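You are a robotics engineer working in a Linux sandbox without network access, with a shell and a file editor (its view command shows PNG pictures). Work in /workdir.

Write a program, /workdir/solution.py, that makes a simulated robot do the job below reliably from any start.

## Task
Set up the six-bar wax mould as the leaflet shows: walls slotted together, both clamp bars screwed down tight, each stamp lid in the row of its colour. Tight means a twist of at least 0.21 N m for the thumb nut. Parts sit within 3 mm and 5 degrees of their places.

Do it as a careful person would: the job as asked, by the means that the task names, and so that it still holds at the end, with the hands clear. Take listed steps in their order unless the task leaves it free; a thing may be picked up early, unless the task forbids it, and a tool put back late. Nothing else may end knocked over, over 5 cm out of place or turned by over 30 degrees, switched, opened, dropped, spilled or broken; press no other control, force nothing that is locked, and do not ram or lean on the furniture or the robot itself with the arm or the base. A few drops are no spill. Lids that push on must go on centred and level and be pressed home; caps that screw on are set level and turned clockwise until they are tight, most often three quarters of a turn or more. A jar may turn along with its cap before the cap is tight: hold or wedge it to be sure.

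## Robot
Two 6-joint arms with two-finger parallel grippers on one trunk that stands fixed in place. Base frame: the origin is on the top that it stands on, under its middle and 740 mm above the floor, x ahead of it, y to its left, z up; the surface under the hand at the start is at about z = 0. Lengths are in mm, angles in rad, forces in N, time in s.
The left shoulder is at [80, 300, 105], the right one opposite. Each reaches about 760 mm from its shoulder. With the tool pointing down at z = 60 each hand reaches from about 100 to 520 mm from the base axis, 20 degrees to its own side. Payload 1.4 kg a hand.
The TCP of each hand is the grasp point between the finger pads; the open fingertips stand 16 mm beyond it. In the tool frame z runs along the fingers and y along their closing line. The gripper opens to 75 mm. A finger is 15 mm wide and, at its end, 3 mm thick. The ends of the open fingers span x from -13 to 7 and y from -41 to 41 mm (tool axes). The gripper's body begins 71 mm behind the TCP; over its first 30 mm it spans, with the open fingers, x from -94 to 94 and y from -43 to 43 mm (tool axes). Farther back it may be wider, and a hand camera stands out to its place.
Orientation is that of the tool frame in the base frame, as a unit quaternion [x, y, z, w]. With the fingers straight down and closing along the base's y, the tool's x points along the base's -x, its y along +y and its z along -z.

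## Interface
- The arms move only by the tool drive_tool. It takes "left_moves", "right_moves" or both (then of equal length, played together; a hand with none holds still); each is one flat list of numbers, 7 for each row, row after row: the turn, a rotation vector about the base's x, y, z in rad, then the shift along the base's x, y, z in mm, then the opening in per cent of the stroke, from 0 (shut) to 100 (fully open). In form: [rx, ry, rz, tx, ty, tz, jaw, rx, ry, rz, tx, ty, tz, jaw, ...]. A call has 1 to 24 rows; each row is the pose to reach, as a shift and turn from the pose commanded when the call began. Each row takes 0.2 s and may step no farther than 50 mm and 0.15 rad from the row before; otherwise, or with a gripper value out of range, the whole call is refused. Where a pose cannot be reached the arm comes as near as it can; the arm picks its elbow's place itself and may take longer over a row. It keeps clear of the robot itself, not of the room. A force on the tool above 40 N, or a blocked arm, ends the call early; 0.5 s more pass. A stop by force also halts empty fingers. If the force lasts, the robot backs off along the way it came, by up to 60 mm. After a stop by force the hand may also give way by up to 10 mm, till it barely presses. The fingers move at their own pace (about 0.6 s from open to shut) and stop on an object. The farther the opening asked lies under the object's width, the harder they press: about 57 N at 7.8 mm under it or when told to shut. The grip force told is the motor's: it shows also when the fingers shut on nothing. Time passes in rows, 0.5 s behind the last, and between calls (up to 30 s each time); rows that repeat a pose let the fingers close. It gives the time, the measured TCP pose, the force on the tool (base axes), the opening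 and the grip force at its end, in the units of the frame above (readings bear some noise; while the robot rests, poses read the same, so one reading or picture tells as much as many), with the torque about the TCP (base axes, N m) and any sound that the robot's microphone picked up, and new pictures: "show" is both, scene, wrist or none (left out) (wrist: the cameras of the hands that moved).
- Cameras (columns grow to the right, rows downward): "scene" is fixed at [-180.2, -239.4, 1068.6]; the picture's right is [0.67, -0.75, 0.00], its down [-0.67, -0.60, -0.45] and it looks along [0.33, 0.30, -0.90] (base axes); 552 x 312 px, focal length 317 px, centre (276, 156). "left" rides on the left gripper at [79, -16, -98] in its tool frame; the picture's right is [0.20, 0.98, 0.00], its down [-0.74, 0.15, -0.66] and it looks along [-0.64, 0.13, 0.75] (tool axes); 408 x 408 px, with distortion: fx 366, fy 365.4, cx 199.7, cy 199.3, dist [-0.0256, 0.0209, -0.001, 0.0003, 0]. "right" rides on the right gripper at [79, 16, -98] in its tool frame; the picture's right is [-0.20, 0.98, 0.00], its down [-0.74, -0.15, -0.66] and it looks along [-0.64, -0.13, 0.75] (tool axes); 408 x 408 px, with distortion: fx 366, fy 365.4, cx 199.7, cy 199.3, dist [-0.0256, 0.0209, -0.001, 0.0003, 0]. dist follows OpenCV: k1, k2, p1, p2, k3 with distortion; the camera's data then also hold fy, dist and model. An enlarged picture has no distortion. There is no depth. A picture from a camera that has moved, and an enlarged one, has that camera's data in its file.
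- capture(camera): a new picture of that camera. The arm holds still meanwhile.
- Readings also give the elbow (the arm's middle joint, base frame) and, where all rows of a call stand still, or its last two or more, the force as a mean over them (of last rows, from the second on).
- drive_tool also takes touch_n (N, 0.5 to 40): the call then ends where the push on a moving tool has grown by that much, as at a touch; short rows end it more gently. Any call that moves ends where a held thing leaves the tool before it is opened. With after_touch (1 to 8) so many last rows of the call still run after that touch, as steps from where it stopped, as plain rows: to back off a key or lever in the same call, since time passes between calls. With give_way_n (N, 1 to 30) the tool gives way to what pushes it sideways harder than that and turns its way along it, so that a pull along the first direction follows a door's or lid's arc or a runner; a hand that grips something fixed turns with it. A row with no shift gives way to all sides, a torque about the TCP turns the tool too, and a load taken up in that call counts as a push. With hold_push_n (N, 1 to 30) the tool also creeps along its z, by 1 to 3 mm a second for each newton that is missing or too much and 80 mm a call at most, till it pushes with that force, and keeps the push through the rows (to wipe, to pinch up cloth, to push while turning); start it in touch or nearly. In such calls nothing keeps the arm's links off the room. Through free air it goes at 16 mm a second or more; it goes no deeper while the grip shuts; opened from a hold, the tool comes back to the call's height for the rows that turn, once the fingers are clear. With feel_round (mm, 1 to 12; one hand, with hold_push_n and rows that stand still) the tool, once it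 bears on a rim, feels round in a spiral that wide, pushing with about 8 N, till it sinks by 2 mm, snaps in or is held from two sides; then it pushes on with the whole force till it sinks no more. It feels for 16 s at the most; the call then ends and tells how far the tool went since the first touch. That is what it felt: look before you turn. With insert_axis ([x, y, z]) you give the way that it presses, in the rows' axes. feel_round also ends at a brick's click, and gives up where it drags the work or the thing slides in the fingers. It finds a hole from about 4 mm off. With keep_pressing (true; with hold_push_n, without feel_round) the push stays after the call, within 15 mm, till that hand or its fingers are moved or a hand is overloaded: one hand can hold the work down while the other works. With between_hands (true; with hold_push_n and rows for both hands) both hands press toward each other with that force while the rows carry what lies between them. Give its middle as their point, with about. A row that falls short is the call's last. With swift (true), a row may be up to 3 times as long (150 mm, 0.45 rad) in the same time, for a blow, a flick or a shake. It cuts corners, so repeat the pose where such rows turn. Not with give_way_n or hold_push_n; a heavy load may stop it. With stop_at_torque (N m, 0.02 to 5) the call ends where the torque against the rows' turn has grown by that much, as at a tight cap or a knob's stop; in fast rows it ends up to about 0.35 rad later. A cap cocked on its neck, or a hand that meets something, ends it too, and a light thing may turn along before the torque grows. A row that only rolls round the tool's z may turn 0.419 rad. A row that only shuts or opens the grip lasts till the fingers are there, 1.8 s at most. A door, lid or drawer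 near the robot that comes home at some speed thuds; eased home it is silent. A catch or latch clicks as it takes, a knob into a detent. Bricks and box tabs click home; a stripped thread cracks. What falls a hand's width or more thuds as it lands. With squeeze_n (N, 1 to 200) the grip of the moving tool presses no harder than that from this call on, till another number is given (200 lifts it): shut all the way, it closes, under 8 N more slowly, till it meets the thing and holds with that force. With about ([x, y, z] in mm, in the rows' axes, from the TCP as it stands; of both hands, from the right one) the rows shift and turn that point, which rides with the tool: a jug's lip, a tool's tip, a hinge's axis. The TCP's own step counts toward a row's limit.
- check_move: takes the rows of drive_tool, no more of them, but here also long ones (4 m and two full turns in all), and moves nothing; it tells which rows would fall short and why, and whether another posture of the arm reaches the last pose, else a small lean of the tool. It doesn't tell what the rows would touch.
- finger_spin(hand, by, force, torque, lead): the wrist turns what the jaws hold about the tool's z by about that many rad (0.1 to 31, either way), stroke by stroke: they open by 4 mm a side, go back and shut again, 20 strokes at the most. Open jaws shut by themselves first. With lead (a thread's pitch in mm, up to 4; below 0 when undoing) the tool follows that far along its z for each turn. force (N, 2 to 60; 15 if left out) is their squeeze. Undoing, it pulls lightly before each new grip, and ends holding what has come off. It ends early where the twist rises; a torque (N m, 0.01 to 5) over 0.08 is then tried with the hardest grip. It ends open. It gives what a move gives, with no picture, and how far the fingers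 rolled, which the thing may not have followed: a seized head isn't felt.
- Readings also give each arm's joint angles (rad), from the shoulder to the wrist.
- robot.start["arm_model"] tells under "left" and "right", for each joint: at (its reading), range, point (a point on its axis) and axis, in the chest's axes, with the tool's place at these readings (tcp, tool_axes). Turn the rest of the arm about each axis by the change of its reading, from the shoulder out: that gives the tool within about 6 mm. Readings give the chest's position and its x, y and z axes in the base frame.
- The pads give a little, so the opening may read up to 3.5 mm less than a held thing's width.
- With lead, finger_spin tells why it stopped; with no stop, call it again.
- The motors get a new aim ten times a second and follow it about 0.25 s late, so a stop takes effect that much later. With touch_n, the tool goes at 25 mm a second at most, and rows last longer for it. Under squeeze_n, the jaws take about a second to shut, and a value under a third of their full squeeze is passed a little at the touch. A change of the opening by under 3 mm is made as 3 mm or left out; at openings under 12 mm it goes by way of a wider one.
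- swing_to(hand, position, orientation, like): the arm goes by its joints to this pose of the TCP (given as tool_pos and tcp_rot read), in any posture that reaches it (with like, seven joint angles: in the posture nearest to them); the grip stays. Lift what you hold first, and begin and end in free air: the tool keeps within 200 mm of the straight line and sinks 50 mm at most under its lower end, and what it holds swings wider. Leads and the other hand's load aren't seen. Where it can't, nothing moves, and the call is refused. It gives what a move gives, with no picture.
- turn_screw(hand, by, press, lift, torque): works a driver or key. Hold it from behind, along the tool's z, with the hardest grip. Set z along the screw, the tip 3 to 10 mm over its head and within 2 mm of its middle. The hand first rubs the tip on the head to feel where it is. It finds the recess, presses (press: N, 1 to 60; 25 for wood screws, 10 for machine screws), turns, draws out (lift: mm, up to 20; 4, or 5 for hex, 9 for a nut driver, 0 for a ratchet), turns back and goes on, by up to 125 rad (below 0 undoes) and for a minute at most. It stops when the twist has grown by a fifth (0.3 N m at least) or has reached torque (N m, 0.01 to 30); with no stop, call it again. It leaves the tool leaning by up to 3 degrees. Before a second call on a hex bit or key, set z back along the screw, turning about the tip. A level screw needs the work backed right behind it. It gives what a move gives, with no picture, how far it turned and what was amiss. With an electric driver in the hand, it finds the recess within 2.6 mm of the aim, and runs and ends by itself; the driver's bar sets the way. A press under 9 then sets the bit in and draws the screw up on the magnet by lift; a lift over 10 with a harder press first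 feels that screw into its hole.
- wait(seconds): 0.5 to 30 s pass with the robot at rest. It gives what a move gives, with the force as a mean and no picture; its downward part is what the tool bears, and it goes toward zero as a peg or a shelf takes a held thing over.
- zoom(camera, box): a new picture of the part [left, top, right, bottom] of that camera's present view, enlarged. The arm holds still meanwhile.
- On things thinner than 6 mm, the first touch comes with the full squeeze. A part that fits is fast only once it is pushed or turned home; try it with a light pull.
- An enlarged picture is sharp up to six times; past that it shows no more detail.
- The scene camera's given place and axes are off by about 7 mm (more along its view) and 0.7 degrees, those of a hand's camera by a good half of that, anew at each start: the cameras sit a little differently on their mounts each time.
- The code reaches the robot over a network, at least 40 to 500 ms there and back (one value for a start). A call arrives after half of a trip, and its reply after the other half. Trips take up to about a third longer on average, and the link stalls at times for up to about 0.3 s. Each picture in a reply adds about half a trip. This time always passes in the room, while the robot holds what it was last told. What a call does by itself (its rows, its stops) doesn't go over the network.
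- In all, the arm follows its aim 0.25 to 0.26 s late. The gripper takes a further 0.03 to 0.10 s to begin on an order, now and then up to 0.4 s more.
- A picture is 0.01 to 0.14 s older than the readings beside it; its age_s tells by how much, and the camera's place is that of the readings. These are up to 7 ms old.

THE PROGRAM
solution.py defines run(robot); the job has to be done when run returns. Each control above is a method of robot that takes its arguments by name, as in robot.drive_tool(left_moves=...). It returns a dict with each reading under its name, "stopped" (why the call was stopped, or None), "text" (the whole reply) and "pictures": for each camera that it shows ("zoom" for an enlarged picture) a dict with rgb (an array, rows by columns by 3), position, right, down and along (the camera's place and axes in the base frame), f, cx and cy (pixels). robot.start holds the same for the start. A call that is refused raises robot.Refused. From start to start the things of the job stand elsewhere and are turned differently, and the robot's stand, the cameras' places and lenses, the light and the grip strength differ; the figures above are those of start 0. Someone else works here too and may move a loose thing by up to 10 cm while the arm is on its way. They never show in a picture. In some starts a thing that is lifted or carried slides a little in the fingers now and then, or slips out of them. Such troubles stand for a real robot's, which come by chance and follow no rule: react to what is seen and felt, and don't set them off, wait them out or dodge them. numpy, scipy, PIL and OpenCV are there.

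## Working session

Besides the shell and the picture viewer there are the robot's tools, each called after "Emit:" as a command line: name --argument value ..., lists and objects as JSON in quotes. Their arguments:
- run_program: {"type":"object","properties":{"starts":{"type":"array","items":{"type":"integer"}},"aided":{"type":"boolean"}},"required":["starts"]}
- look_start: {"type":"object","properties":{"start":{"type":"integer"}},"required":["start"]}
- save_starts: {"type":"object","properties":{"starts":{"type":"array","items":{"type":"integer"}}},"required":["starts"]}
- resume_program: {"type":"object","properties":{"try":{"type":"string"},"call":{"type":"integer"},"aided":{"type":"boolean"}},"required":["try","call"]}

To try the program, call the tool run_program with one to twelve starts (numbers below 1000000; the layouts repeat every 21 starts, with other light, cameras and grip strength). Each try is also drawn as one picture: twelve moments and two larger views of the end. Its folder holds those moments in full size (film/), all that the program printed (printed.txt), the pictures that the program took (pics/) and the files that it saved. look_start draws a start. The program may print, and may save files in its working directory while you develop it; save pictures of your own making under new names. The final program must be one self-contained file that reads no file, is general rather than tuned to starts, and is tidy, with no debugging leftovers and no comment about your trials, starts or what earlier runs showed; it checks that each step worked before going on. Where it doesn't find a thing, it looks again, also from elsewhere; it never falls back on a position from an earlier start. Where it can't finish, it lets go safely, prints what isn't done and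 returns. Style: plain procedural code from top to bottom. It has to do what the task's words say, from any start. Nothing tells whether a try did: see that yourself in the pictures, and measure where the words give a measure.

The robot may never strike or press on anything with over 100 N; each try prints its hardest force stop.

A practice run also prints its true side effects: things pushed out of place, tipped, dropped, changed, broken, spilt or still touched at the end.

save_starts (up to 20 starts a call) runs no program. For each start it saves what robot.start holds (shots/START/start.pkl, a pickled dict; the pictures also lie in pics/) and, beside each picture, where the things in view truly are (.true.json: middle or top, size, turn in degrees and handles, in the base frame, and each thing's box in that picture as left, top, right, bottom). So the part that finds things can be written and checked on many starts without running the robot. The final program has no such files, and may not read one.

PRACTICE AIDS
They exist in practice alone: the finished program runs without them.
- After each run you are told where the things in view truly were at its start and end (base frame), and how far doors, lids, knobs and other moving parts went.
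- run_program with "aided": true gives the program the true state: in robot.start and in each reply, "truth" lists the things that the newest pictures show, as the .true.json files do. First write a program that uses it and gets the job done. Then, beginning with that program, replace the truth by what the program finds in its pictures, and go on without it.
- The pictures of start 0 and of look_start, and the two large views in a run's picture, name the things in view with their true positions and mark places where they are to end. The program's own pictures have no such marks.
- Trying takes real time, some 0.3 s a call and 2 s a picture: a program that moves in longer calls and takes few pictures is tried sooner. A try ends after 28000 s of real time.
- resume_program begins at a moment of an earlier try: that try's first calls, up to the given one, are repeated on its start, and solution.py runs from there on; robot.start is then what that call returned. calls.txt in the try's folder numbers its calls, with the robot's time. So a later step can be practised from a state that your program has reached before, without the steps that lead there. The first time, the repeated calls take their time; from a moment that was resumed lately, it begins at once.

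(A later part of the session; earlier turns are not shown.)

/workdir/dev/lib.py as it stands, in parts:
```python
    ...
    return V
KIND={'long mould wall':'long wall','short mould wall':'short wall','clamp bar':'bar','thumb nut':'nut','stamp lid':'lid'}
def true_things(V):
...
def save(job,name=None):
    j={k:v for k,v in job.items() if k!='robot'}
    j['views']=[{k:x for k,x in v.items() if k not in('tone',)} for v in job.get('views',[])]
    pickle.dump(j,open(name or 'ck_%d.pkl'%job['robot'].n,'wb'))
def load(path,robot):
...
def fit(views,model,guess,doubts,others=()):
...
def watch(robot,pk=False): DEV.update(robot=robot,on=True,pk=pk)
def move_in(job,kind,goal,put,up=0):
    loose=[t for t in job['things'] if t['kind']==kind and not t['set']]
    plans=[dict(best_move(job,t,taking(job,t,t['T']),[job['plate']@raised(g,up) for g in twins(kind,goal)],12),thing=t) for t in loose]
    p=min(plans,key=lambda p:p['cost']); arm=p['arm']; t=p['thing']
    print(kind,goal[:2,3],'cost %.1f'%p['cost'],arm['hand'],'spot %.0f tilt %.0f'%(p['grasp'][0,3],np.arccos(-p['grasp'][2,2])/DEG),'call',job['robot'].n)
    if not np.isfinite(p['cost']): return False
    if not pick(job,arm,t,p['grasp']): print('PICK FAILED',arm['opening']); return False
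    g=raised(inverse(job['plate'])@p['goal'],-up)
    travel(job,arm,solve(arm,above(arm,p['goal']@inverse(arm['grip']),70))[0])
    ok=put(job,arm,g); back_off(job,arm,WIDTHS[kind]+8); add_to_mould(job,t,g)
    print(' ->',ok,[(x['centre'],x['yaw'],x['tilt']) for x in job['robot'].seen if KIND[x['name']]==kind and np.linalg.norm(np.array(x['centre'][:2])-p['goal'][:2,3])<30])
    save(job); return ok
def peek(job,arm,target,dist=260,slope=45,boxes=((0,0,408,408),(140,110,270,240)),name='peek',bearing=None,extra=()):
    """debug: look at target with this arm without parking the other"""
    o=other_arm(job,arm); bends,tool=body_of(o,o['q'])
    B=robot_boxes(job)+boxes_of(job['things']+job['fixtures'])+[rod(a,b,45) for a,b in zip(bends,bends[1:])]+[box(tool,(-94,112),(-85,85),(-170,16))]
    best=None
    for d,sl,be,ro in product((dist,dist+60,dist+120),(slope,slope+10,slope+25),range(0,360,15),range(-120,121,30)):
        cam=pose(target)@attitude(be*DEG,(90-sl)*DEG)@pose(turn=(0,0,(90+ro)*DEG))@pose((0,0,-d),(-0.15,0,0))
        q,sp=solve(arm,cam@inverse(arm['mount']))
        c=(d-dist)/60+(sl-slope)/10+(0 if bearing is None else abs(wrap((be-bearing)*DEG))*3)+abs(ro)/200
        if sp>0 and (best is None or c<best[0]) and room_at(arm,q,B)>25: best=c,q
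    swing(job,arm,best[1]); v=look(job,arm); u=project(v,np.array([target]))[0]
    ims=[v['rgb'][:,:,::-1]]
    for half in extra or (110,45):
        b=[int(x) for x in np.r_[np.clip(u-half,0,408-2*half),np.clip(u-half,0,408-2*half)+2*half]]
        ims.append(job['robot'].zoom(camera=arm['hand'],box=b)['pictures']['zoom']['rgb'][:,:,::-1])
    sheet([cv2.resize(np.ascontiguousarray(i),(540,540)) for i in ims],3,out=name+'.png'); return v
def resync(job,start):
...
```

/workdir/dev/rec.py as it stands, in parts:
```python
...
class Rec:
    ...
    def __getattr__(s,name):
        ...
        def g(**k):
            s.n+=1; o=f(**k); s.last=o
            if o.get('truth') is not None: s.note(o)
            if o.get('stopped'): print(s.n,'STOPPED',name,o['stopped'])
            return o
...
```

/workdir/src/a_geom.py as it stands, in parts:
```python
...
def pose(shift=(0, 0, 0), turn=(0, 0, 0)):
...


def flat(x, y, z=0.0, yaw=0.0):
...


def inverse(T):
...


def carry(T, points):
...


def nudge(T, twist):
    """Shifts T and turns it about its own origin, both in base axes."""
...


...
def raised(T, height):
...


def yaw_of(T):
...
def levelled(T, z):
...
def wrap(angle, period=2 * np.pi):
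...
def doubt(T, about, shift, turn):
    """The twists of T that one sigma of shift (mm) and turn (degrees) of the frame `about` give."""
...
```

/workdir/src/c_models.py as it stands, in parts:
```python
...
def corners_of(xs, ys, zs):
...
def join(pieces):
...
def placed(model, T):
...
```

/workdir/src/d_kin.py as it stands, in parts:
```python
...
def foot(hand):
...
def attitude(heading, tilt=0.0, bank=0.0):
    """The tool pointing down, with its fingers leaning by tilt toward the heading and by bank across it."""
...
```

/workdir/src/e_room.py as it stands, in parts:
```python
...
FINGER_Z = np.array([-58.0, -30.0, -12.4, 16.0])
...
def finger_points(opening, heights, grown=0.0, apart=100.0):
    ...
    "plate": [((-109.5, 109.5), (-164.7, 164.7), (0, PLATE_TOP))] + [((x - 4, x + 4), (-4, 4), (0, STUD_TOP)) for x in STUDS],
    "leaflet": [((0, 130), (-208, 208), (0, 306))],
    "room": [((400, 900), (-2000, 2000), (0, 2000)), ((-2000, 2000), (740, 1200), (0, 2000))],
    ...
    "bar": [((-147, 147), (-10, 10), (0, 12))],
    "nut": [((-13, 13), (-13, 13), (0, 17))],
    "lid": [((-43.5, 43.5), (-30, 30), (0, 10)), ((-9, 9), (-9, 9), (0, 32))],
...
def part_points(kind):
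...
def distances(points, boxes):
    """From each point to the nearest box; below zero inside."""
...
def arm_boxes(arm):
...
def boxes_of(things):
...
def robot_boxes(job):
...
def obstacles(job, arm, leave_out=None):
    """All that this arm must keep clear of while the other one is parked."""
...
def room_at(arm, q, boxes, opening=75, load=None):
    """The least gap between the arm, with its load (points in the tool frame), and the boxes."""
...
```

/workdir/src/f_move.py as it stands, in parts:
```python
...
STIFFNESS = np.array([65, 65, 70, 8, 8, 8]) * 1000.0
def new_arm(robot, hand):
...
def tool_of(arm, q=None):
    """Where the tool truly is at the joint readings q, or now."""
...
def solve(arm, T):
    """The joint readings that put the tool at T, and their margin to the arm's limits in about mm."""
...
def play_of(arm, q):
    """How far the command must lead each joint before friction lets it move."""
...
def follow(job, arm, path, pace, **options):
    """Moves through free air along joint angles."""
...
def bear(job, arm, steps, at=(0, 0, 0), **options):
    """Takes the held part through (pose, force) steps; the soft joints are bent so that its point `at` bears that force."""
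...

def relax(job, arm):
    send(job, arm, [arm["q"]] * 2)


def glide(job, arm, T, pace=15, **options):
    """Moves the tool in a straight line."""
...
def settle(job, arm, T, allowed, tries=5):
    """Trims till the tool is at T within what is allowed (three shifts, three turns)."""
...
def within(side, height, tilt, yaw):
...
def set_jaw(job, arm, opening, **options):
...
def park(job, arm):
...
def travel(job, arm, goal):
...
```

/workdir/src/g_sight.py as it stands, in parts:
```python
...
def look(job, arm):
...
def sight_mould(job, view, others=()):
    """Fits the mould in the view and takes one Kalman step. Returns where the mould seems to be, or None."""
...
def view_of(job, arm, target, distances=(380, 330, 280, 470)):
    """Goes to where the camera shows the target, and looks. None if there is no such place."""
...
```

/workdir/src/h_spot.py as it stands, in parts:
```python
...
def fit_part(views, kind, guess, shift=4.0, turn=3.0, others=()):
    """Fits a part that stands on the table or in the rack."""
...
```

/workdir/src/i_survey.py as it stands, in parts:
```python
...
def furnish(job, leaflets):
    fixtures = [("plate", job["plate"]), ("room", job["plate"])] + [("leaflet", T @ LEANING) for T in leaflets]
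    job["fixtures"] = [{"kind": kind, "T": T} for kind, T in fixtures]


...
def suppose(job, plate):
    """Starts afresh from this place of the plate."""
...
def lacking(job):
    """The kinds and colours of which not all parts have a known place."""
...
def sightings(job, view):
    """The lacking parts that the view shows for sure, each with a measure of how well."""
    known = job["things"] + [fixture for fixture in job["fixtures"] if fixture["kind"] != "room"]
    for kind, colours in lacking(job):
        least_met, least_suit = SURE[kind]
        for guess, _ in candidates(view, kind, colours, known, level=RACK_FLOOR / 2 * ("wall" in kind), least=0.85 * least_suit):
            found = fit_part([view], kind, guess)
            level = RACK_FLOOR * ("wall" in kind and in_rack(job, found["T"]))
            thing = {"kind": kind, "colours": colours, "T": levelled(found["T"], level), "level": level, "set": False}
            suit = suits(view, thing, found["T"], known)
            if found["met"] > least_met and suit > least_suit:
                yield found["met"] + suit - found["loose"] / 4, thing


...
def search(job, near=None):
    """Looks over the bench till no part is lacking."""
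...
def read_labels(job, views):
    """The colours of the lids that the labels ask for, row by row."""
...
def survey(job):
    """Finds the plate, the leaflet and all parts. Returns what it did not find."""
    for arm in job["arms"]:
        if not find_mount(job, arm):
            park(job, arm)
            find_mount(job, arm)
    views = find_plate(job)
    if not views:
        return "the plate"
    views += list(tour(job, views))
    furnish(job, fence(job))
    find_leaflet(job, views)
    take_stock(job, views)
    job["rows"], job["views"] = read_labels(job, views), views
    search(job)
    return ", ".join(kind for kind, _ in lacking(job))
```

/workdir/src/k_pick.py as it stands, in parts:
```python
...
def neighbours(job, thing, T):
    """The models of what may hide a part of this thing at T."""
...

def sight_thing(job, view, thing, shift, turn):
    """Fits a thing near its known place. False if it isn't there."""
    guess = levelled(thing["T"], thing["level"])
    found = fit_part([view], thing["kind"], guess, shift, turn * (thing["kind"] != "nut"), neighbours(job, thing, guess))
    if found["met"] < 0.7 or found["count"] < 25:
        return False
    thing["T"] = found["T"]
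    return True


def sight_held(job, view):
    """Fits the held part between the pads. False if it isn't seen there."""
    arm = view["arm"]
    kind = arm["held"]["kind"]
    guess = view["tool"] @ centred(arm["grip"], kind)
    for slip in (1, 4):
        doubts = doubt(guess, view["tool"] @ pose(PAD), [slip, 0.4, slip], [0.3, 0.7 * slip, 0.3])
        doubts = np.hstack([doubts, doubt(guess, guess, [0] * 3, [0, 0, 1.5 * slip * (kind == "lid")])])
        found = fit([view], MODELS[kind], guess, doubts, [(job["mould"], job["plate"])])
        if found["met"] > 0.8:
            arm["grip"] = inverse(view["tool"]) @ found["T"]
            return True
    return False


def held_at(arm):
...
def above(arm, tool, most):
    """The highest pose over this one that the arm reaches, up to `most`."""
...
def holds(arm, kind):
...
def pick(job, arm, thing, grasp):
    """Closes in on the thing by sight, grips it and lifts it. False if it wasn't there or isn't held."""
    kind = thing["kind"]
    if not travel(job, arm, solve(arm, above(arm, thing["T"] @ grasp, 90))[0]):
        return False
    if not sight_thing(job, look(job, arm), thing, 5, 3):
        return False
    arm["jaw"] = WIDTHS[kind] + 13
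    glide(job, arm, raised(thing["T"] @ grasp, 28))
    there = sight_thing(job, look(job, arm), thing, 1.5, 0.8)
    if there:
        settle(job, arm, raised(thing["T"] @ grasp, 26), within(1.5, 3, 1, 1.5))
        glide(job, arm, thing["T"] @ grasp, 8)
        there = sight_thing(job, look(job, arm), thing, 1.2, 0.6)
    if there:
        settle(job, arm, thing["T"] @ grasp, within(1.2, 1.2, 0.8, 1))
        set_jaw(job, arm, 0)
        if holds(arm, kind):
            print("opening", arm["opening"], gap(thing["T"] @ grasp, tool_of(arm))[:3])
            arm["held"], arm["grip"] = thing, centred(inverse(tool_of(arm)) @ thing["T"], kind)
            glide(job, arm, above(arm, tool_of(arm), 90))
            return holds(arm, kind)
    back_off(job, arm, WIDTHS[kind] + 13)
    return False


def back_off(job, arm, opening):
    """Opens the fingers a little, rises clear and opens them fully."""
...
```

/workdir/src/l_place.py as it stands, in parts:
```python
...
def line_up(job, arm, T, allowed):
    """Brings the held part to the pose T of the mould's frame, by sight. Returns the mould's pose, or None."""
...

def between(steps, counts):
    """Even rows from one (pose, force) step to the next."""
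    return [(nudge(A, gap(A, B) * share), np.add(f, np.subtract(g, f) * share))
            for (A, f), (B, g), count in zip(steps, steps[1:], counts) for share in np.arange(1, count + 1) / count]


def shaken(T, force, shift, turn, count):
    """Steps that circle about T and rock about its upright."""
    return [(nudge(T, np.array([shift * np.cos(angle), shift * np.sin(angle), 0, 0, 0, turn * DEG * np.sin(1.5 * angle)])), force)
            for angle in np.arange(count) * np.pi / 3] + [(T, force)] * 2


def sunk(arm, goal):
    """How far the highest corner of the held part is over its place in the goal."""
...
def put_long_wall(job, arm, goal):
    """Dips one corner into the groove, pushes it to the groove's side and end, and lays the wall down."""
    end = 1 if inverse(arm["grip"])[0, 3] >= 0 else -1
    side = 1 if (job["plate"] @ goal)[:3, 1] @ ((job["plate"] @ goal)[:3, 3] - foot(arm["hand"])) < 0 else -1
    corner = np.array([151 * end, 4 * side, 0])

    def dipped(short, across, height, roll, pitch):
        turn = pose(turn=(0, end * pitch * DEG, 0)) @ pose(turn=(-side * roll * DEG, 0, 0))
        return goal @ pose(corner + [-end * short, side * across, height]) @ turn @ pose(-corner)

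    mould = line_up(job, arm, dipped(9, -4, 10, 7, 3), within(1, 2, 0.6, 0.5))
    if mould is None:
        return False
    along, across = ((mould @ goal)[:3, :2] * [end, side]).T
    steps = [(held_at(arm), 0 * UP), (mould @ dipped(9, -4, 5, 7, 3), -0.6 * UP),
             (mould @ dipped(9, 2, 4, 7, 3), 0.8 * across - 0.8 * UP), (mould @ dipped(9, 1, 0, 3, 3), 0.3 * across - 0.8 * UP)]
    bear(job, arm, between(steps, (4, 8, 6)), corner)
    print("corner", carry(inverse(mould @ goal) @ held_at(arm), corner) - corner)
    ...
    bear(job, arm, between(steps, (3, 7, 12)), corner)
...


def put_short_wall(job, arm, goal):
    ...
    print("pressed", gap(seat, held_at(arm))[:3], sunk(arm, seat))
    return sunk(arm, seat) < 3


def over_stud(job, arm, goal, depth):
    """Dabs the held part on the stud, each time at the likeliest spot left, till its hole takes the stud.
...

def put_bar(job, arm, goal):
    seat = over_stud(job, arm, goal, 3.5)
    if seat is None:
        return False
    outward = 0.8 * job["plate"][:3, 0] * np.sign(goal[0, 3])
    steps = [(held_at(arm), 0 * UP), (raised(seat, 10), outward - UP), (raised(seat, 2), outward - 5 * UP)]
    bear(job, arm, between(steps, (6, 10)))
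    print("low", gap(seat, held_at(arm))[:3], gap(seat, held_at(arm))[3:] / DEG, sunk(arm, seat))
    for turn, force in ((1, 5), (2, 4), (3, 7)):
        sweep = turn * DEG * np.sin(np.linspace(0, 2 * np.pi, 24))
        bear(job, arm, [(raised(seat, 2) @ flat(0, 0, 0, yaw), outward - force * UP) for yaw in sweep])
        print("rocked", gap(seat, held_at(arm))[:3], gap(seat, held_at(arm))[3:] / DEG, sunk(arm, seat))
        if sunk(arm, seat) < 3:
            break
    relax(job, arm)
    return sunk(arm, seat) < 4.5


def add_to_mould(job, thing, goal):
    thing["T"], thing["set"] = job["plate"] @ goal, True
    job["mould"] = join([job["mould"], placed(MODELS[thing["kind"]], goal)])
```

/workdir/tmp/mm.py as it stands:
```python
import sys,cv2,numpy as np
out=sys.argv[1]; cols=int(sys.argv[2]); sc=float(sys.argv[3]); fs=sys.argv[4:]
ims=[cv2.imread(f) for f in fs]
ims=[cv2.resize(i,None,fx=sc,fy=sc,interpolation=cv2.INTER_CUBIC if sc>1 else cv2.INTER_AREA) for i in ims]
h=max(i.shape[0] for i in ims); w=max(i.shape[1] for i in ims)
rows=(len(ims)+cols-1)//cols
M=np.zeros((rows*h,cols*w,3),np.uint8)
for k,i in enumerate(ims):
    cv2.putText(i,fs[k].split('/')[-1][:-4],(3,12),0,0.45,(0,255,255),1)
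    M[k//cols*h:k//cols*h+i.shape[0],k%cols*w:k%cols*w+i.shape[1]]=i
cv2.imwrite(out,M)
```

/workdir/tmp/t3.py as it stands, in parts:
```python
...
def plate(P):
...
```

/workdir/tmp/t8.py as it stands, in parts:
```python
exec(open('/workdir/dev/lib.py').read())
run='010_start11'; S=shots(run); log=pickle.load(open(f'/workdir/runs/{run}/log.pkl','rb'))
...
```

View /workdir/tmp/a.png

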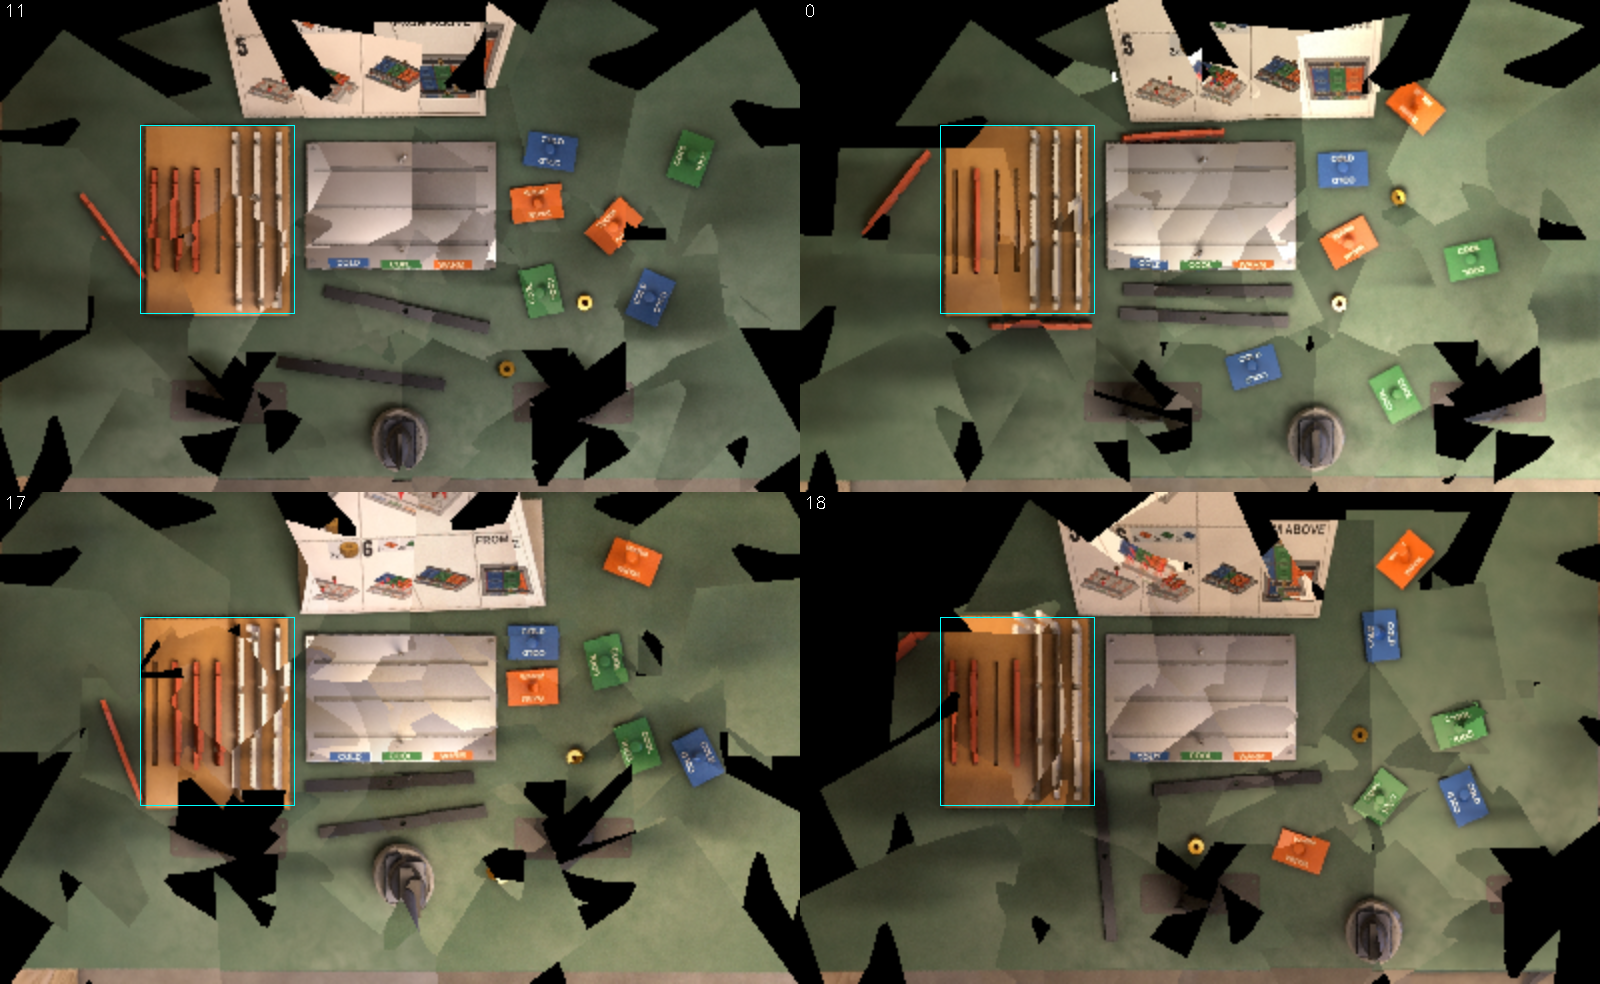

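```bash
cd /workdir; python3 - <<'E'
p='src/e_room.py'; s=open(p).read()
s=s.replace('''    "leaflet": [((0, 130)''','''    "rack": [((-186, 138), (188, 446), (0, 9))],
    "leaflet": [((0, 130)''')
s=s.replace('''"nut": [((-13, 13), (-13, 13), (0, 17))]''','''"nut": [((-12, 12), (-12, 12), (0, 17))]''')
open(p,'w').write(s)
p='src/i_survey.py'; s=open(p).read()
s=s.replace('''    fixtures = [("plate", job["plate"]), ("room", job["plate"])] + [("leaflet", T @ LEANING) for T in leaflets]''',
'''    fixtures = [(kind, job["plate"]) for kind in ("plate", "rack", "room")] + [("leaflet", T @ LEANING) for T in leaflets]''')
s=s.replace('''if fixture["kind"] != "room"]''','''if fixture["kind"] in ("plate", "leaflet")]''')
open(p,'w').write(s)
E
cat > src/j_plan.py <<'E'


# ---------------------------------------------------------------- choosing how to move a part

WIDTHS = {"long wall": 8.0, "short wall": 8.0, "bar": 20.0, "nut": 27.0, "lid": 17.5}
TIP_HEIGHTS = {"long wall": 12.0, "short wall": 12.0, "bar": 4.5, "nut": 5.5, "lid": 13.5}
GRIP_SPOTS = {"long wall": (0, 12, 25, 65, 80, 100), "short wall": (0, 22, 31.5, 40, 76), "bar": (0, 7, 14, 45, 80)}
PAD = np.array([-1.5, 0.0, 9.0])
RELAY_COST = 4.0


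@cache
def grasps(kind):
    """Poses of the tool in the part's frame, each with a cost for leaning and for lying off the middle."""
    spots = sorted({sign * spot for spot in GRIP_SPOTS.get(kind, (0,)) for sign in (1, -1)})
    options = []
    for spot, heading, tilt in product(spots, range(0, 180, 15 if kind == "lid" else 180), range(-30, 46, 5)):
        tool = attitude(heading * DEG, tilt * DEG) @ pose(-PAD)
        lowest = carry(tool, finger_points(0, FINGER_Z) * [1, 0, 1])[:, 2].min()
        options.append((pose((spot, 0, TIP_HEIGHTS[kind] - lowest)) @ tool, (tilt / 25) ** 2 + (spot / 50) ** 2))
    return options


def twins(kind, T):
    """The poses that look the same as T."""
    return [T @ flat(0, 0, 0, turn) for turn in np.arange(0, 360, 15 if kind == "nut" else 180) * DEG]


def effort(arm, tool, boxes, opening, least):
    """A cost for working with the tool at this pose; infinite where it can't be done."""
    q, spare = solve(arm, tool)
    spare = min(spare - least, solve(arm, raised(tool, 32))[1]) if spare > least else 0
    room = room_at(arm, q, boxes, opening) if spare > 0 else 0
    return 20 / (spare + 10) + 6 / (min(room, 6) + 1) - 6 / 7 if room > 1.5 else np.inf


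def efforts(job, thing, T, gape, least, wanted=True):
    """The effort for each arm, each grasp and each twin of the thing's pose T."""
    kind, poses = thing["kind"], twins(thing["kind"], T)
    table = np.full((len(HANDS), len(grasps(kind)), len(poses)), np.inf)
    for arm, rows, asked in zip(job["arms"], table, np.broadcast_to(wanted, table.shape[:2])):
        boxes = obstacles(job, arm, thing)
        for index in np.flatnonzero(asked):
            rows[index] = [effort(arm, twin @ grasps(kind)[index][0], boxes, WIDTHS[kind] + gape, least) for twin in poses]
    return {"poses": poses, "table": table, "least": table.min(2)}


def taking(job, thing):
    return efforts(job, thing, thing["T"], 10, 3)


def putting(job, thing, goal):
    """The efforts of putting the thing into the mould; a nut needs room to be turned clockwise."""
    kind = thing["kind"]
    puts = efforts(job, thing, raised(job["plate"] @ goal, 5 * (kind == "bar")), 10 if kind == "nut" else 4, 12)
    if kind == "nut":
        runs = np.cumprod([np.isfinite(np.roll(puts["table"], step, axis=2)) for step in range(1, 9)], axis=0).sum(0)
        puts["table"] += np.where(runs >= 3, 12 / np.maximum(runs, 1) - 1.5, np.inf)
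    return dict(puts, poses=twins(kind, job["plate"] @ goal), least=puts["table"].min(2))


def best_move(job, thing, takes, puts):
    """The cheapest way to take the thing and put it down with one grasp."""
    totals = takes["least"] + puts["least"] + [cost for _, cost in grasps(thing["kind"])]
    hand, index = np.unravel_index(np.argmin(totals), totals.shape)
    start, end = (side["poses"][np.argmin(side["table"][hand, index])] for side in (takes, puts))
    return {"cost": totals.min(), "thing": thing, "arm": job["arms"][hand], "grasp": grasps(thing["kind"])[index][0],
            "start": start, "end": end, "relay": False}


def free_spots(job, thing, hands):
    """Poses on the bench with room round the thing, the handiest for these hands first."""
    kind = thing["kind"]
    others = [other for other in job["things"] + job["fixtures"] if other is not thing]
    boxes, points = robot_boxes(job)[1:] + boxes_of(others), part_points(kind) * [1, 1, 0]
    cells = corners_of(np.arange(0, 500, 20), np.arange(-600, 601, 20), (0,))
    strain = sum((np.linalg.norm(cells - foot(hand) * [1, 1, 0], axis=1) - 310) ** 2 for hand in hands)
    found = []
    for cell, yaw in product(cells[np.argsort(strain)], range(0, 180, 180 if kind == "nut" else 30)):
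        T = flat(*cell, yaw * DEG)
        fresh = all(np.linalg.norm(cell - other[:3, 3]) > 50 or abs(wrap(yaw_of(other) - yaw * DEG, np.pi)) > 0.1 for other in found)
        if fresh and distances(carry(T, points), boxes).min() > 22:
            found.append(T)
            yield T


def best_relay(job, thing, takes, puts):
    """The move to a free spot from which the thing is best put in, with the cost of both moves."""
    options = []
    hands = [HANDS[np.argmin(side["least"].min(1))] for side in (takes, puts)]
    for spot in islice(free_spots(job, thing, hands), 14):
        there = efforts(job, thing, spot, 10, 8, np.isfinite(takes["least"]) | np.isfinite(puts["least"]))
        move = best_move(job, thing, takes, there)
        options.append(dict(move, cost=move["cost"] + best_move(job, thing, there, puts)["cost"] + RELAY_COST, relay=True))
    return options


def next_move(job, things, goal):
    """The best move that brings one of these things into its place, or nearer to it. None if there is none."""
    puts, takes = putting(job, things[0], goal), [taking(job, thing) for thing in things]
    moves = [best_move(job, thing, take, puts) for thing, take in zip(things, takes)]
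    if min(move["cost"] for move in moves) > RELAY_COST + 2:
        easiest = np.argmin([take["least"].min() for take in takes])
        moves += best_relay(job, things[easiest], takes[easiest], puts)
    best = min(moves, key=lambda move: move["cost"])
    return best if np.isfinite(best["cost"]) else None
E
python3 - <<'E'
p='/workdir/src/k_pick.py'; s=open(p).read()
a=s.index('def sight_thing'); b=s.index('def sight_held')
s=s[:a]+'''def sight_thing(job, view, thing, shift, turn):
    """Fits a thing near its known place. False if it isn't there."""
    kind, turn = thing["kind"], turn * (thing["kind"] != "nut")
    others = neighbours(job, thing, thing["T"])
    if thing["level"] is None:
        found = fit([view], MODELS[kind], thing["T"], doubt(thing["T"], thing["T"], [shift] * 3, [1, 1, turn]), others)
    else:
        found = fit_part([view], kind, levelled(thing["T"], thing["level"]), shift, turn, others)
    if found["met"] < 0.7 or found["count"] < 25:
        return False
    thing["T"] = found["T"]
    return True


'''+s[b:]
s=s.replace('''            print("opening", arm["opening"], gap(thing["T"] @ grasp, tool_of(arm))[:3])
''','')
s=s.replace('''            return holds(arm, kind)
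    back_off''','''            if holds(arm, kind):
                return True
    back_off''')
s+='''

def bring(job, arm, T):
    """Carries the held part to over the pose T. False if it was lost on the way."""
    travel(job, arm, solve(arm, above(arm, T @ inverse(arm["grip"]), 70))[0])
    return holds(arm, arm["held"]["kind"])


def set_down(job, arm, spot):
    """Stands the held part on the bench and lets go. False if it was lost on the way."""
    thing, there = arm["held"], bring(job, arm, spot)
    if there:
        sight_held(job, look(job, arm))
        glide(job, arm, raised(spot, 8) @ inverse(arm["grip"]), 12)
        settle(job, arm, raised(spot, 8) @ inverse(arm["grip"]), within(3, 2, 0.8, 3))
        bear(job, arm, between([(held_at(arm), 0 * UP), (spot, 0 * UP), (raised(spot, -3), -2 * UP)], (6, 5)))
        relax(job, arm)
        there, thing["level"] = holds(arm, thing["kind"]), 0.0
    back_off(job, arm, WIDTHS[thing["kind"]] + 13)
    return there


def put_aside(job, arm):
    """Takes the held part away from the mould and stands it on the bench."""
    thing, boxes = arm["held"], obstacles(job, arm)
    glide(job, arm, above(arm, tool_of(arm), 70))
    spots = [twin for spot in islice(free_spots(job, thing, [arm["hand"]]), 20) for twin in twins(thing["kind"], spot)]
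    costs = [effort(arm, spot @ inverse(arm["grip"]), boxes, WIDTHS[thing["kind"]] + 13, 3) for spot in spots]
    return set_down(job, arm, spots[np.argmin(costs)])
'''
open(p,'w').write(s)

p='/workdir/src/l_place.py'; s=open(p).read()
a=s.index('def between'); b=s.index('def shaken')
between=s[a:b]; s=s[:a]+s[b:]
a=s.index('def put_bar')
s=s[:a]+'''def put_bar(job, arm, goal):
    seat = over_stud(job, arm, goal, 3.5)
    if seat is None:
        return False
    outward = 0.7 * job["plate"][:3, 0] * np.sign(goal[0, 3])
    bear(job, arm, between([(held_at(arm), 0 * UP), (raised(seat, 10), -UP), (raised(seat, 2), -3 * UP)], (6, 6)))
    note_("low", gap(seat, held_at(arm))[:3], sunk(arm, seat))
    for reach in (2, 4):
        if sunk(arm, seat) > 4:
            phases = np.linspace(0, 2 * np.pi, 24)
            sway = np.sin(np.outer(phases, (3, 2, 0, 0, 0, 1))) * reach * [1, 1, 0, 0, 0, 0.6 * DEG]
            bear(job, arm, [(nudge(raised(seat, 2), twist), -3 * UP) for twist in sway])
            note_("swayed", gap(seat, held_at(arm))[:3], sunk(arm, seat))
    bear(job, arm, [(raised(seat, 2), outward - 2 * UP)] * 5)
    relax(job, arm)
    return sunk(arm, seat) < 15


PITCH, THREAD = 1.25, 7.5


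def twist_of(arm):
    """The clockwise twist on the held nut in N m, from how far the wrist's roll trails its aim."""
    lag = (arm["q"] - arm["aim"])[5] - play_of(arm, arm["q"])[5]
    return STIFFNESS[5] * lag / 1000 / -tool_of(arm)[2, 2]


def put_nut(job, arm, goal):
    """Sets the nut on the stud and turns it clockwise, stroke by stroke, till the twist stays high."""
    seat = over_stud(job, arm, goal, 3.0)
    if seat is None:
        return False
    bear(job, arm, shaken(raised(seat, THREAD), -2 * UP, 1, 0, 6))
    note_("on", gap(seat, held_at(arm))[:3])
    boxes, back = obstacles(job, arm), inverse(arm["grip"])
    free = [np.isfinite(effort(arm, seat @ flat(0, 0, 0, -angle * DEG) @ back, boxes, 37, 6)) for angle in range(5, 121, 5)]
    sweep = max(5 * np.cumprod(free).sum(), 30)
    angle, turned, twist, twists = 0, 0, 0, []

    def nut_at(degrees):
        return seat @ flat(0, 0, max(THREAD - PITCH * turned / 360, 0), -degrees * DEG)

    while turned < 3600 and (np.array(twists) > 0.42).sum() < 4 and twist < 0.7 and holds(arm, "nut"):
        if angle >= sweep:
            relax(job, arm)
            set_jaw(job, arm, 39)
            follow(job, arm, [solve(arm, nut_at(degrees) @ back)[0] for degrees in np.linspace(sweep, 0, 8)[1:]], 40)
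            set_jaw(job, arm, 0)
            angle = 0
        step = min(40 if twist < 0.12 else 8, sweep - angle)
        angles = angle + np.linspace(0, step, 2 + int(step / 6))[1:]
        bear(job, arm, [(nut_at(degrees), -1.5 * UP * (turned < 360)) for degrees in angles])
        angle, turned, twist = angle + step, turned + step, twist_of(arm)
        twists.append(twist)
    note_("sweep", sweep, "turned", turned, "twists", np.max(twists[:30]), np.array(twists[-14:]))
    relax(job, arm)
    arm["held"]["twist"] = max(twists, default=0)
    return True


def put_lid(job, arm, goal):
    mould = line_up(job, arm, raised(goal, 10), within(0.6, 1.5, 0.6, 0.5))
    if mould is None:
        return False
    seat = mould @ goal
    bear(job, arm, between([(held_at(arm), 0 * UP), (raised(seat, 3), 0 * UP), (seat, -2 * UP)], (6, 5)))
    note_("down", gap(seat, held_at(arm))[:3], sunk(arm, seat))
    for reach, force in ((1.5, 3), (3, 2), (5, 2)):
        bear(job, arm, shaken(seat, -force * UP, reach, reach / 2, 12))
        note_("pressed", gap(seat, held_at(arm))[:3], sunk(arm, seat))
        if sunk(arm, seat) < 1.5:
            break
    relax(job, arm)
    return True


PUT = {"long wall": put_long_wall, "short wall": put_short_wall, "bar": put_bar, "nut": put_nut, "lid": put_lid}
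'''
s=s.replace('print(','note_(')
s=s.replace('''    note_("pressed", gap(mould @ goal, held_at(arm))[:3], sunk(arm, mould @ goal))
    return sunk(arm, mould @ goal) < 3''','''    note_("pressed", gap(mould @ goal, held_at(arm))[:3], sunk(arm, mould @ goal))
    return sunk(arm, mould @ goal) < 3.5''')
s=s.replace('''    return sunk(arm, seat) < 3
''','''    return sunk(arm, seat) < 5
''')
open(p,'w').write(s)
p='/workdir/src/f_move.py'; s=open(p).read()
s=s.replace('def relax(',between+'def relax(')
open(p,'w').write(s)
E
cat > src/m_main.py <<'E'


# ---------------------------------------------------------------- the job

def seated(job, arm, thing, goal):
    """Looks whether the part lies in its place, and notes where it lies. None if it isn't seen there."""
    kind, model = thing["kind"], MODELS[thing["kind"]]
    for attempt in range(3):
        view = view_of(job, arm, (job["plate"] @ goal)[:3, 3], (230 + 50 * attempt, 350)) if attempt else look(job, arm)
        mould = None if view is None else sight_mould(job, view, [(model, job["plate"] @ goal)])
        if mould is not None:
            guess = mould @ goal
            doubts = doubt(guess, guess, [1, 1, 3], [1.5, 1, 0.7 * (kind != "nut")])
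            found = fit([view], model, guess, doubts, [(job["mould"], mould)])
            miss = carry(inverse(mould) @ found["T"], part_points(kind)) - carry(goal, part_points(kind))
            note_("seen %.2f" % found["met"], miss.mean(0), "top %.1f" % miss[:, 2].max())
            if found["met"] > 0.7 and found["count"] > 25:
                thing["T"], thing["level"] = job["plate"] @ inverse(mould) @ found["T"], None
                return bool(miss[:, 2].max() < 2.5 and np.linalg.norm(miss.mean(0)) < 3)
    return None


def put_in(job, arm, end):
    """Brings the held part to its place in the mould and checks it. None if the part was lost."""
    thing, goal = arm["held"], inverse(job["plate"]) @ end
    kind = thing["kind"]
    for _ in range(3):
        if not bring(job, arm, end):
            break
        if PUT[kind](job, arm, goal) and holds(arm, kind):
            back_off(job, arm, WIDTHS[kind] + (12 if kind == "nut" else 8))
            done = seated(job, arm, thing, goal) and thing.get("twist", 1) > 0.3
            if done:
                thing["T"], thing["set"] = job["plate"] @ goal, True
                job["mould"] = join([job["mould"], placed(MODELS[kind], goal)])
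            return done
        glide(job, arm, above(arm, tool_of(arm), 60), 10)
    if holds(arm, kind):
        return False if put_aside(job, arm) else None
    back_off(job, arm, WIDTHS[kind] + 13)
    return None


def loose(job, kind, colours):
    return [thing for thing in job["things"] if (thing["kind"], thing["colours"], thing["set"]) == (kind, colours, False)]


def fill(job, kind, colours, goal):
    """Gets a part of this kind and colour into this place of the mould. False if that can't be done."""
    for _ in range(10):
        if not loose(job, kind, colours):
            search(job)
        move = next_move(job, loose(job, kind, colours), goal) if loose(job, kind, colours) else None
        if move is None:
            return False
        arm, thing = move["arm"], move["thing"]
        note_move(job, move, goal)
        thing["T"] = move["start"]
        if not pick(job, arm, thing, move["grasp"]):
            outcome = None
        elif move["relay"]:
            outcome = False if set_down(job, arm, move["end"]) else None
        else:
            outcome = put_in(job, arm, move["end"])
        note_outcome(job, move, outcome)
        if outcome:
            return True
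        if outcome is None:
            job["things"] = [other for other in job["things"] if other is not thing]
            search(job, thing["T"][:3, 3] * [1, 1, 0])
    return False


def places(job):
    """The leaflet's steps: kind, colours and pose in the plate's frame of each part."""
    across = 90 * DEG
    walls = [("long wall", flat(x, 0, GROOVE_FLOOR, across)) for x in GROOVES[::-1]]
    walls += [("short wall", flat(0, y, PLATE_TOP)) for y in NOTCHES]
    clamps = [(kind, flat(x, 0, z, across)) for kind, z in (("bar", BAR_SEAT), ("nut", NUT_SEAT)) for x in STUDS[::-1]]
    lids = [("lid", colours, flat(x, y, WALL_TOP - 5, across)) for x in (31.5, -31.5) for y, colours in zip(ROWS, job["rows"])]
    return [(kind, LOOKS[kind][0], goal) for kind, goal in walls + clamps] + lids


def build(job):
    """Does the leaflet's steps in their order. Returns what is not done."""
    if not survey(job):
        return ["all parts, since the plate was not found"]
    steps = places(job)
    while steps and fill(job, *steps[0]):
        steps.pop(0)
    return [kind for kind, _, _ in steps]


def run(robot):
    job = {"robot": robot, "arms": [new_arm(robot, hand) for hand in HANDS], "mould": MODELS["plate"], "things": []}
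    suppose(job, flat(300, 0))
    left = build(job)
    for arm in job["arms"]:
        park(job, arm)
    print("Not done: " + ", ".join(left) if left else "The mould is set up.")
E
python3 - <<'E'
p='/workdir/src/i_survey.py'; s=open(p).read()
s=s.replace('"""Finds the plate, the leaflet and all parts. Returns what it did not find."""','"""Finds the plate, the leaflet and the parts. False without the plate."""')
s=s.replace('return "the plate"','return False')
s=s.replace('''job["rows"], job["views"] = read_labels(job, views), views
    search(job)
    return ", ".join(kind for kind, _ in lacking(job))''','''job["rows"] = read_labels(job, views)
    note_views(job, views)
    search(job)
    return True''')
open(p,'w').write(s)
p='/workdir/dev/lib.py'; s=open(p).read()
a=s.index('def move_in'); b=s.index('def peek')
s=s[:a]+s[b:]
s+='''
import time as _time
LOG=[]
def note_(*a):
    t=' '.join(('%.1f'%x if isinstance(x,float) else str(x)) for x in a)
    open('log.txt','a').write('%d   %s\\n'%(DEV['robot'].n,t))
def note_views(job,views):
    job['_views']=len(views); pickle.dump([{k:x for k,x in v.items() if k not in('tone','colours','open')} for v in views],open('views.pkl','wb'))
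    note_('survey views',len(views),'lacking',lacking(job),job['rows'])
def note_move(job,m,goal):
    save(job)
    note_('MOVE',m['thing']['kind'],m['start'][:2,3].round(),'->',goal[:2,3],'relay %s'%m['end'][:2,3] if m['relay'] else '','cost %.1f'%m['cost'],m['arm']['hand'],'spot %.0f tilt %.0f'%(m['grasp'][0,3],np.arccos(-m['grasp'][2,2])/DEG),'t %.0f'%(_time.time()-DEV.setdefault('t0',_time.time())))
def note_outcome(job,m,o):
    k=m['thing']['kind']; tr=[(x['centre'],x['yaw'],x['tilt']) for x in job['robot'].seen if KIND.get(x['name'])==k and np.linalg.norm(np.array(x['centre'][:2])-m['end'][:2,3])<30]
    note_('OUTCOME',o,tr)
    if not o and not (m['relay'] and o is False): print(job['robot'].n,k,'outcome',o,tr)
def carry_on(robot,ck,pk=False):
    """continue a job from a checkpoint"""
    from rec import Rec
    import re
    robot=Rec(robot); robot.n=int(re.findall(r'ck_(\\d+)',ck)[0]); job=load('/workdir/runs/'+ck,robot); watch(robot,pk)
    if not any(f['kind']=='rack' for f in job['fixtures']): job['fixtures'].insert(1,{'kind':'rack','T':job['plate']})
    job.pop('views',None)
    steps=[s for s in places(job) if not any(t['set'] and t['kind']==s[0] and np.linalg.norm(t['T'][:3,3]-(job['plate']@s[2])[:3,3])<12 for t in job['things'])]
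    return job,steps
def finish(job,steps):
    while steps and fill(job,*steps[0]): steps.pop(0)
    for a in job['arms']: park(job,a)
    print('left',[s[0] for s in steps]); save(job)
_run=run
def whole(robot):
    from rec import Rec
    robot=Rec(robot); watch(robot); _run(robot)
'''
s=s.replace("""    j['views']=[{k:x for k,x in v.items() if k not in('tone',)} for v in job.get('views',[])]\n""","")
open(p,'w').write(s)
p='/workdir/dev/rec.py'; s=open(p).read()
s=s.replace("print(s.n,'STOPPED',name,o['stopped'])","print(s.n,'STOPPED',name,o['stopped'][:110]); open('log.txt','a').write('%d STOPPED %s\\n'%(s.n,o['stopped']))")
open(p,'w').write(s)
E
cat > solution.py <<'E'
import sys; sys.path.insert(0,'/workdir/dev')
import lib
def run(robot):
    lib.finish(*lib.carry_on(robot,'024_start11/ck_443.pkl',True))
E
python3 -c "
import sys; sys.path.insert(0,'dev'); import lib,time,pickle
job=pickle.load(open('runs/024_start11/ck_443.pkl','rb')); job['fixtures'].insert(1,{'kind':'rack','T':job['plate']})
for k,c,g in lib.places(job)[9:]:
    t=time.time(); m=lib.next_move(job,lib.loose(job,k,c),g); print(k,c,g[:2,3],m['cost'],m['arm']['hand'],m['relay'],lib.np.arccos(-m['grasp'][2,2])/lib.DEG,time.time()-t)
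"
```

```text
nut ('brass', 'wood', 'light', 'orange') [78.  0.] 2.8099699414071773 left False 29.99999999999999 1.147904634475708
nut ('brass', 'wood', 'light', 'orange') [-78.   0.] 0.5600698949379999 right False 4.999999999999918 1.467848300933838
lid ('orange', 'red') [ 31.5 -90. ] 0.5211154310553836 right False 4.999999999999918 0.9888851642608643
lid ('green',) [31.5  0. ] 0.8870964693192512 right False 9.999999999999975 0.8939838409423828
lid ('blue',) [31.5 90. ] 2.1271189758966775 right False 29.99999999999999 0.9261085987091064
lid ('orange', 'red') [-31.5 -90. ] 0.404157938866784 right False 4.999999999999918 1.0676274299621582
lid ('green',) [-31.5   0. ] 0.5374959563904154 right False 4.999999999999918 1.1219236850738525
lid ('blue',) [-31.5  90. ] 1.3472633830568803 right False 15.000000000000018 1.0790050029754639
```

Emit:
resume_program --try "024_start11" --call 443 --aided true

```text
start 11: the program ran to its end; ended at 1858 s after 578 calls; force stops 0; side effects: none; picture: runs/031_start11/film.png
truly, at the start (base frame, mm): long mould wall middle [376.0, 212.0, 21.0], turned 0.0 degrees; long mould wall middle [376.0, 248.0, 21.0], turned 0.0 degrees; long mould wall middle [376.0, 284.0, 21.0], turned 0.0 degrees; short mould wall middle [346.0, 503.0, 14.0], turned -144.0 degrees; short mould wall middle [376.0, 356.0, 18.0], turned 0.0 degrees; short mould wall middle [376.0, 392.0, 18.0], turned 0.0 degrees; short mould wall middle [376.0, 428.0, 18.0], turned 0.0 degrees; clamp bar middle [109.0, 67.0, 6.0], turned -98.0 degrees; clamp bar middle [221.0, -10.0, 6.0], turned -103.0 degrees; stamp lid middle [498.0, -257.0, 16.0], turned -98.0 degrees; stamp lid middle [244.0, -432.0, 16.0], turned 156.0 degrees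; stamp lid middle [486.0, -500.0, 16.0], turned -20.0 degrees; stamp lid middle [254.0, -243.0, 16.0], turned 14.0 degrees; stamp lid middle [407.0, -236.0, 16.0], turned -82.0 degrees; stamp lid middle [368.0, -369.0, 16.0], turned -42.0 degrees; thumb nut middle [116.0, -184.0, 9.0], turned 134.0 degrees
truly, at the end (base frame, mm): long mould wall middle [464.0, 0.0, 27.0], turned -90.0 degrees; long mould wall middle [338.0, 0.0, 27.0], turned -90.0 degrees; long mould wall middle [401.0, 0.0, 27.0], turned -90.0 degrees; short mould wall middle [401.0, 135.0, 30.0], turned 180.0 degrees; short mould wall middle [401.0, -44.0, 30.0], turned 0.0 degrees; short mould wall middle [401.0, 46.0, 30.0], turned 0.0 degrees; short mould wall middle [402.0, -135.0, 30.0], turned 0.0 degrees; clamp bar middle [323.0, -1.0, 44.0], turned -90.0 degrees; clamp bar middle [479.0, 0.0, 44.0], turned -90.0 degrees; stamp lid middle [498.0, -257.0, 16.0], turned -98.0 degrees; stamp lid middle [244.0, -432.0, 16.0], turned 156.0 degrees; stamp lid middle [486.0, -500.0, 16.0], turned -20.0 degrees; stamp lid middle [254.0, -243.0, 16.0], turned 14.0 degrees; stamp lid middle [407.0, -236.0, 16.0], turned -82.0 degrees; stamp lid middle [368.0, -369.0, 16.0], turned -42.0 degrees; thumb nut middle [118.0, -195.0, 9.0], turned 141.0 degrees
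465 nut outcome None []
526 nut outcome None []
591 nut outcome None []
649 nut outcome None []
706 nut outcome None []
763 nut outcome None []
820 nut outcome None []
874 nut outcome None []
931 nut outcome None []
988 nut outcome None []
left ['nut', 'nut', 'lid', 'lid', 'lid', 'lid', 'lid', 'lid']
```

```bash
cd /workdir; cat runs/031_start11/log.txt
```

```text
443   MOVE nut [ 111. -179.] -> [78.  0.]  cost 2.8 left spot -6 tilt 30 t -0
465   OUTCOME None []
501   MOVE nut [ 110. -181.] -> [78.  0.]  cost 2.8 left spot -6 tilt 30 t 43
526   OUTCOME None []
566   MOVE nut [ 109. -181.] -> [78.  0.]  cost 2.8 left spot -6 tilt 30 t 86
591   OUTCOME None []
624   MOVE nut [ 109. -192.] -> [78.  0.]  cost 2.9 left spot -6 tilt 30 t 120
649   OUTCOME None []
681   MOVE nut [ 109. -192.] -> [78.  0.]  cost 2.9 left spot -6 tilt 30 t 155
706   OUTCOME None []
738   MOVE nut [ 109. -192.] -> [78.  0.]  cost 2.9 left spot -6 tilt 30 t 192
763   OUTCOME None []
795   MOVE nut [ 109. -192.] -> [78.  0.]  cost 2.9 left spot -6 tilt 30 t 226
820   OUTCOME None []
849   MOVE nut [ 109. -192.] -> [78.  0.]  cost 2.9 left spot -6 tilt 30 t 257
874   OUTCOME None []
906   MOVE nut [ 109. -192.] -> [78.  0.]  cost 2.9 left spot -6 tilt 30 t 293
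931   OUTCOME None []
963   MOVE nut [ 109. -192.] -> [78.  0.]  cost 2.9 left spot -6 tilt 30 t 324
988   OUTCOME None []
```

```bash
cd /workdir; head -8 runs/031_start11/fits.txt; ls runs/031_start11/fits/*.jpg | head -6; python3 tmp/mm.py tmp/a.png 3 0.8 $(ls runs/031_start11/fits/*.jpg | head -3); sed -n 444,466p runs/031_start11/calls.txt | tr '\n' ';'
```

```text
449 nut met 0.90 n 44 off 1.8 [-2.49  0.83  4.19] [-0.03 -0.   -0.  ]
452 nut met 1.00 n 96 off 2.5 [ 1.27 -1.27  3.29] [ 0.07  0.11 -0.  ]
456 nut met 0.96 n 93 off 2.5 [1.53 0.4  2.55] [ 0.07  0.13 -0.  ]
470 mould met 0.00 n 0 off 0.0 [0. 0. 0.] [0. 0. 0.]
473 mould met 0.89 n 330 off 0.9 [-0.17  0.63  1.33] [-0.01 -0.09  0.12]
476 mould met 0.00 n 0 off 0.0 [0. 0. 0.] [0. 0. 0.]
479 mould met 0.00 n 0 off 0.0 [0. 0. 0.] [0. 0. 0.]
483 mould met 0.89 n 389 off 2.0 [-2.8  -2.49 -2.57] [-0.07  0.41 -0.31]
runs/031_start11/fits/0449_001_nut.jpg
runs/031_start11/fits/0452_002_nut.jpg
runs/031_start11/fits/0456_003_nut.jpg
runs/031_start11/fits/0470_004_mould.jpg
runs/031_start11/fits/0473_005_mould.jpg
runs/031_start11/fits/0476_006_mould.jpg
444 774.9 s drive_tool;445 776.7 s drive_tool;446 782.4 s drive_tool;447 785.2 s drive_tool;448 786.4 s wait;449 786.5 s capture;450 788.1 s drive_tool;451 789.2 s wait;452 789.4 s capture;453 790.7 s drive_tool;454 791.5 s drive_tool;455 792.7 s wait;456 792.8 s capture;457 793.8 s drive_tool;458 794.6 s drive_tool;459 795.5 s drive_tool;460 796.3 s drive_tool;461 797.1 s drive_tool;462 798.4 s drive_tool;463 799.8 s drive_tool;464 800.7 s drive_tool;465 802.1 s drive_tool;466 808.0 s drive_tool;
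```

View /workdir/tmp/a.png

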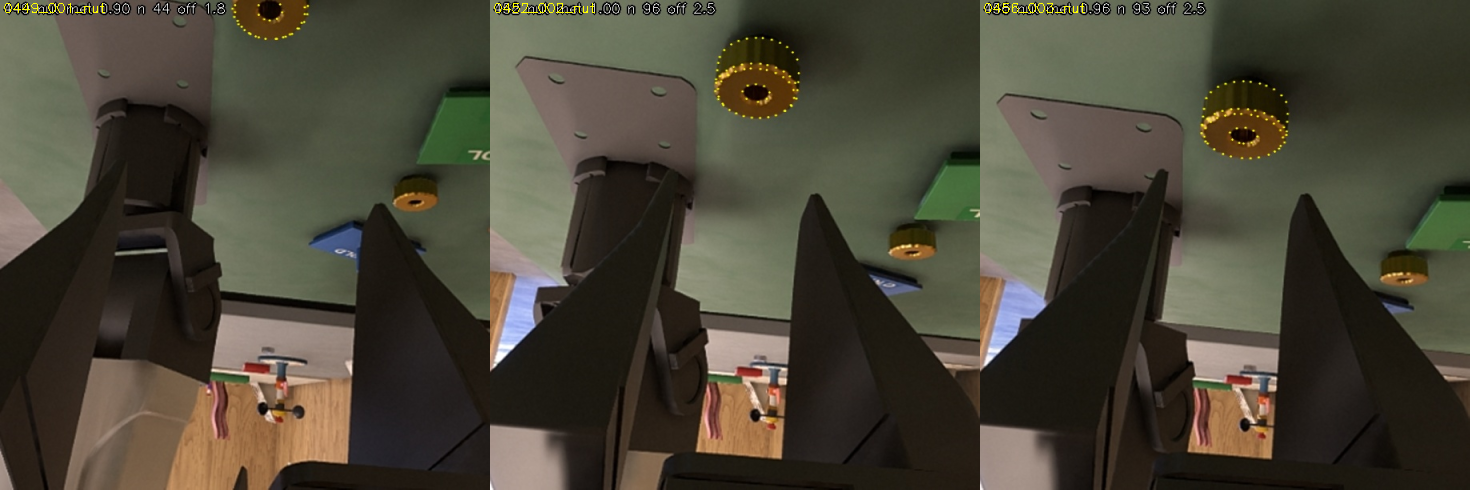

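```bash
cd /workdir; cat > solution.py <<'E'
import sys; sys.path.insert(0,'/workdir/dev')
from lib import *
def run(robot):
    job,steps=carry_on(robot,'024_start11/ck_443.pkl'); resync(job,robot.start); robot=job['robot']
    L,R=job['arms']; L['jaw']=40
    print(L['q'],R['q'],tool_of(L)[:3,3],room_at(L,L['q'],robot_boxes(job)[1:]),room_at(L,L['q'],arm_boxes(R)))
    print(robot.check_move(left_moves=[0,0,0,0,0,-10,50,0,0,0,0,0,-20,50,0,0,0,0,0,-30,50])['text'])
    glide(job,L,raised(tool_of(L),-26),8); print(robot.last['text'][:300],'...',robot.last['text'][-400:],robot.last.keys())
E
```

```text
(no output)
```

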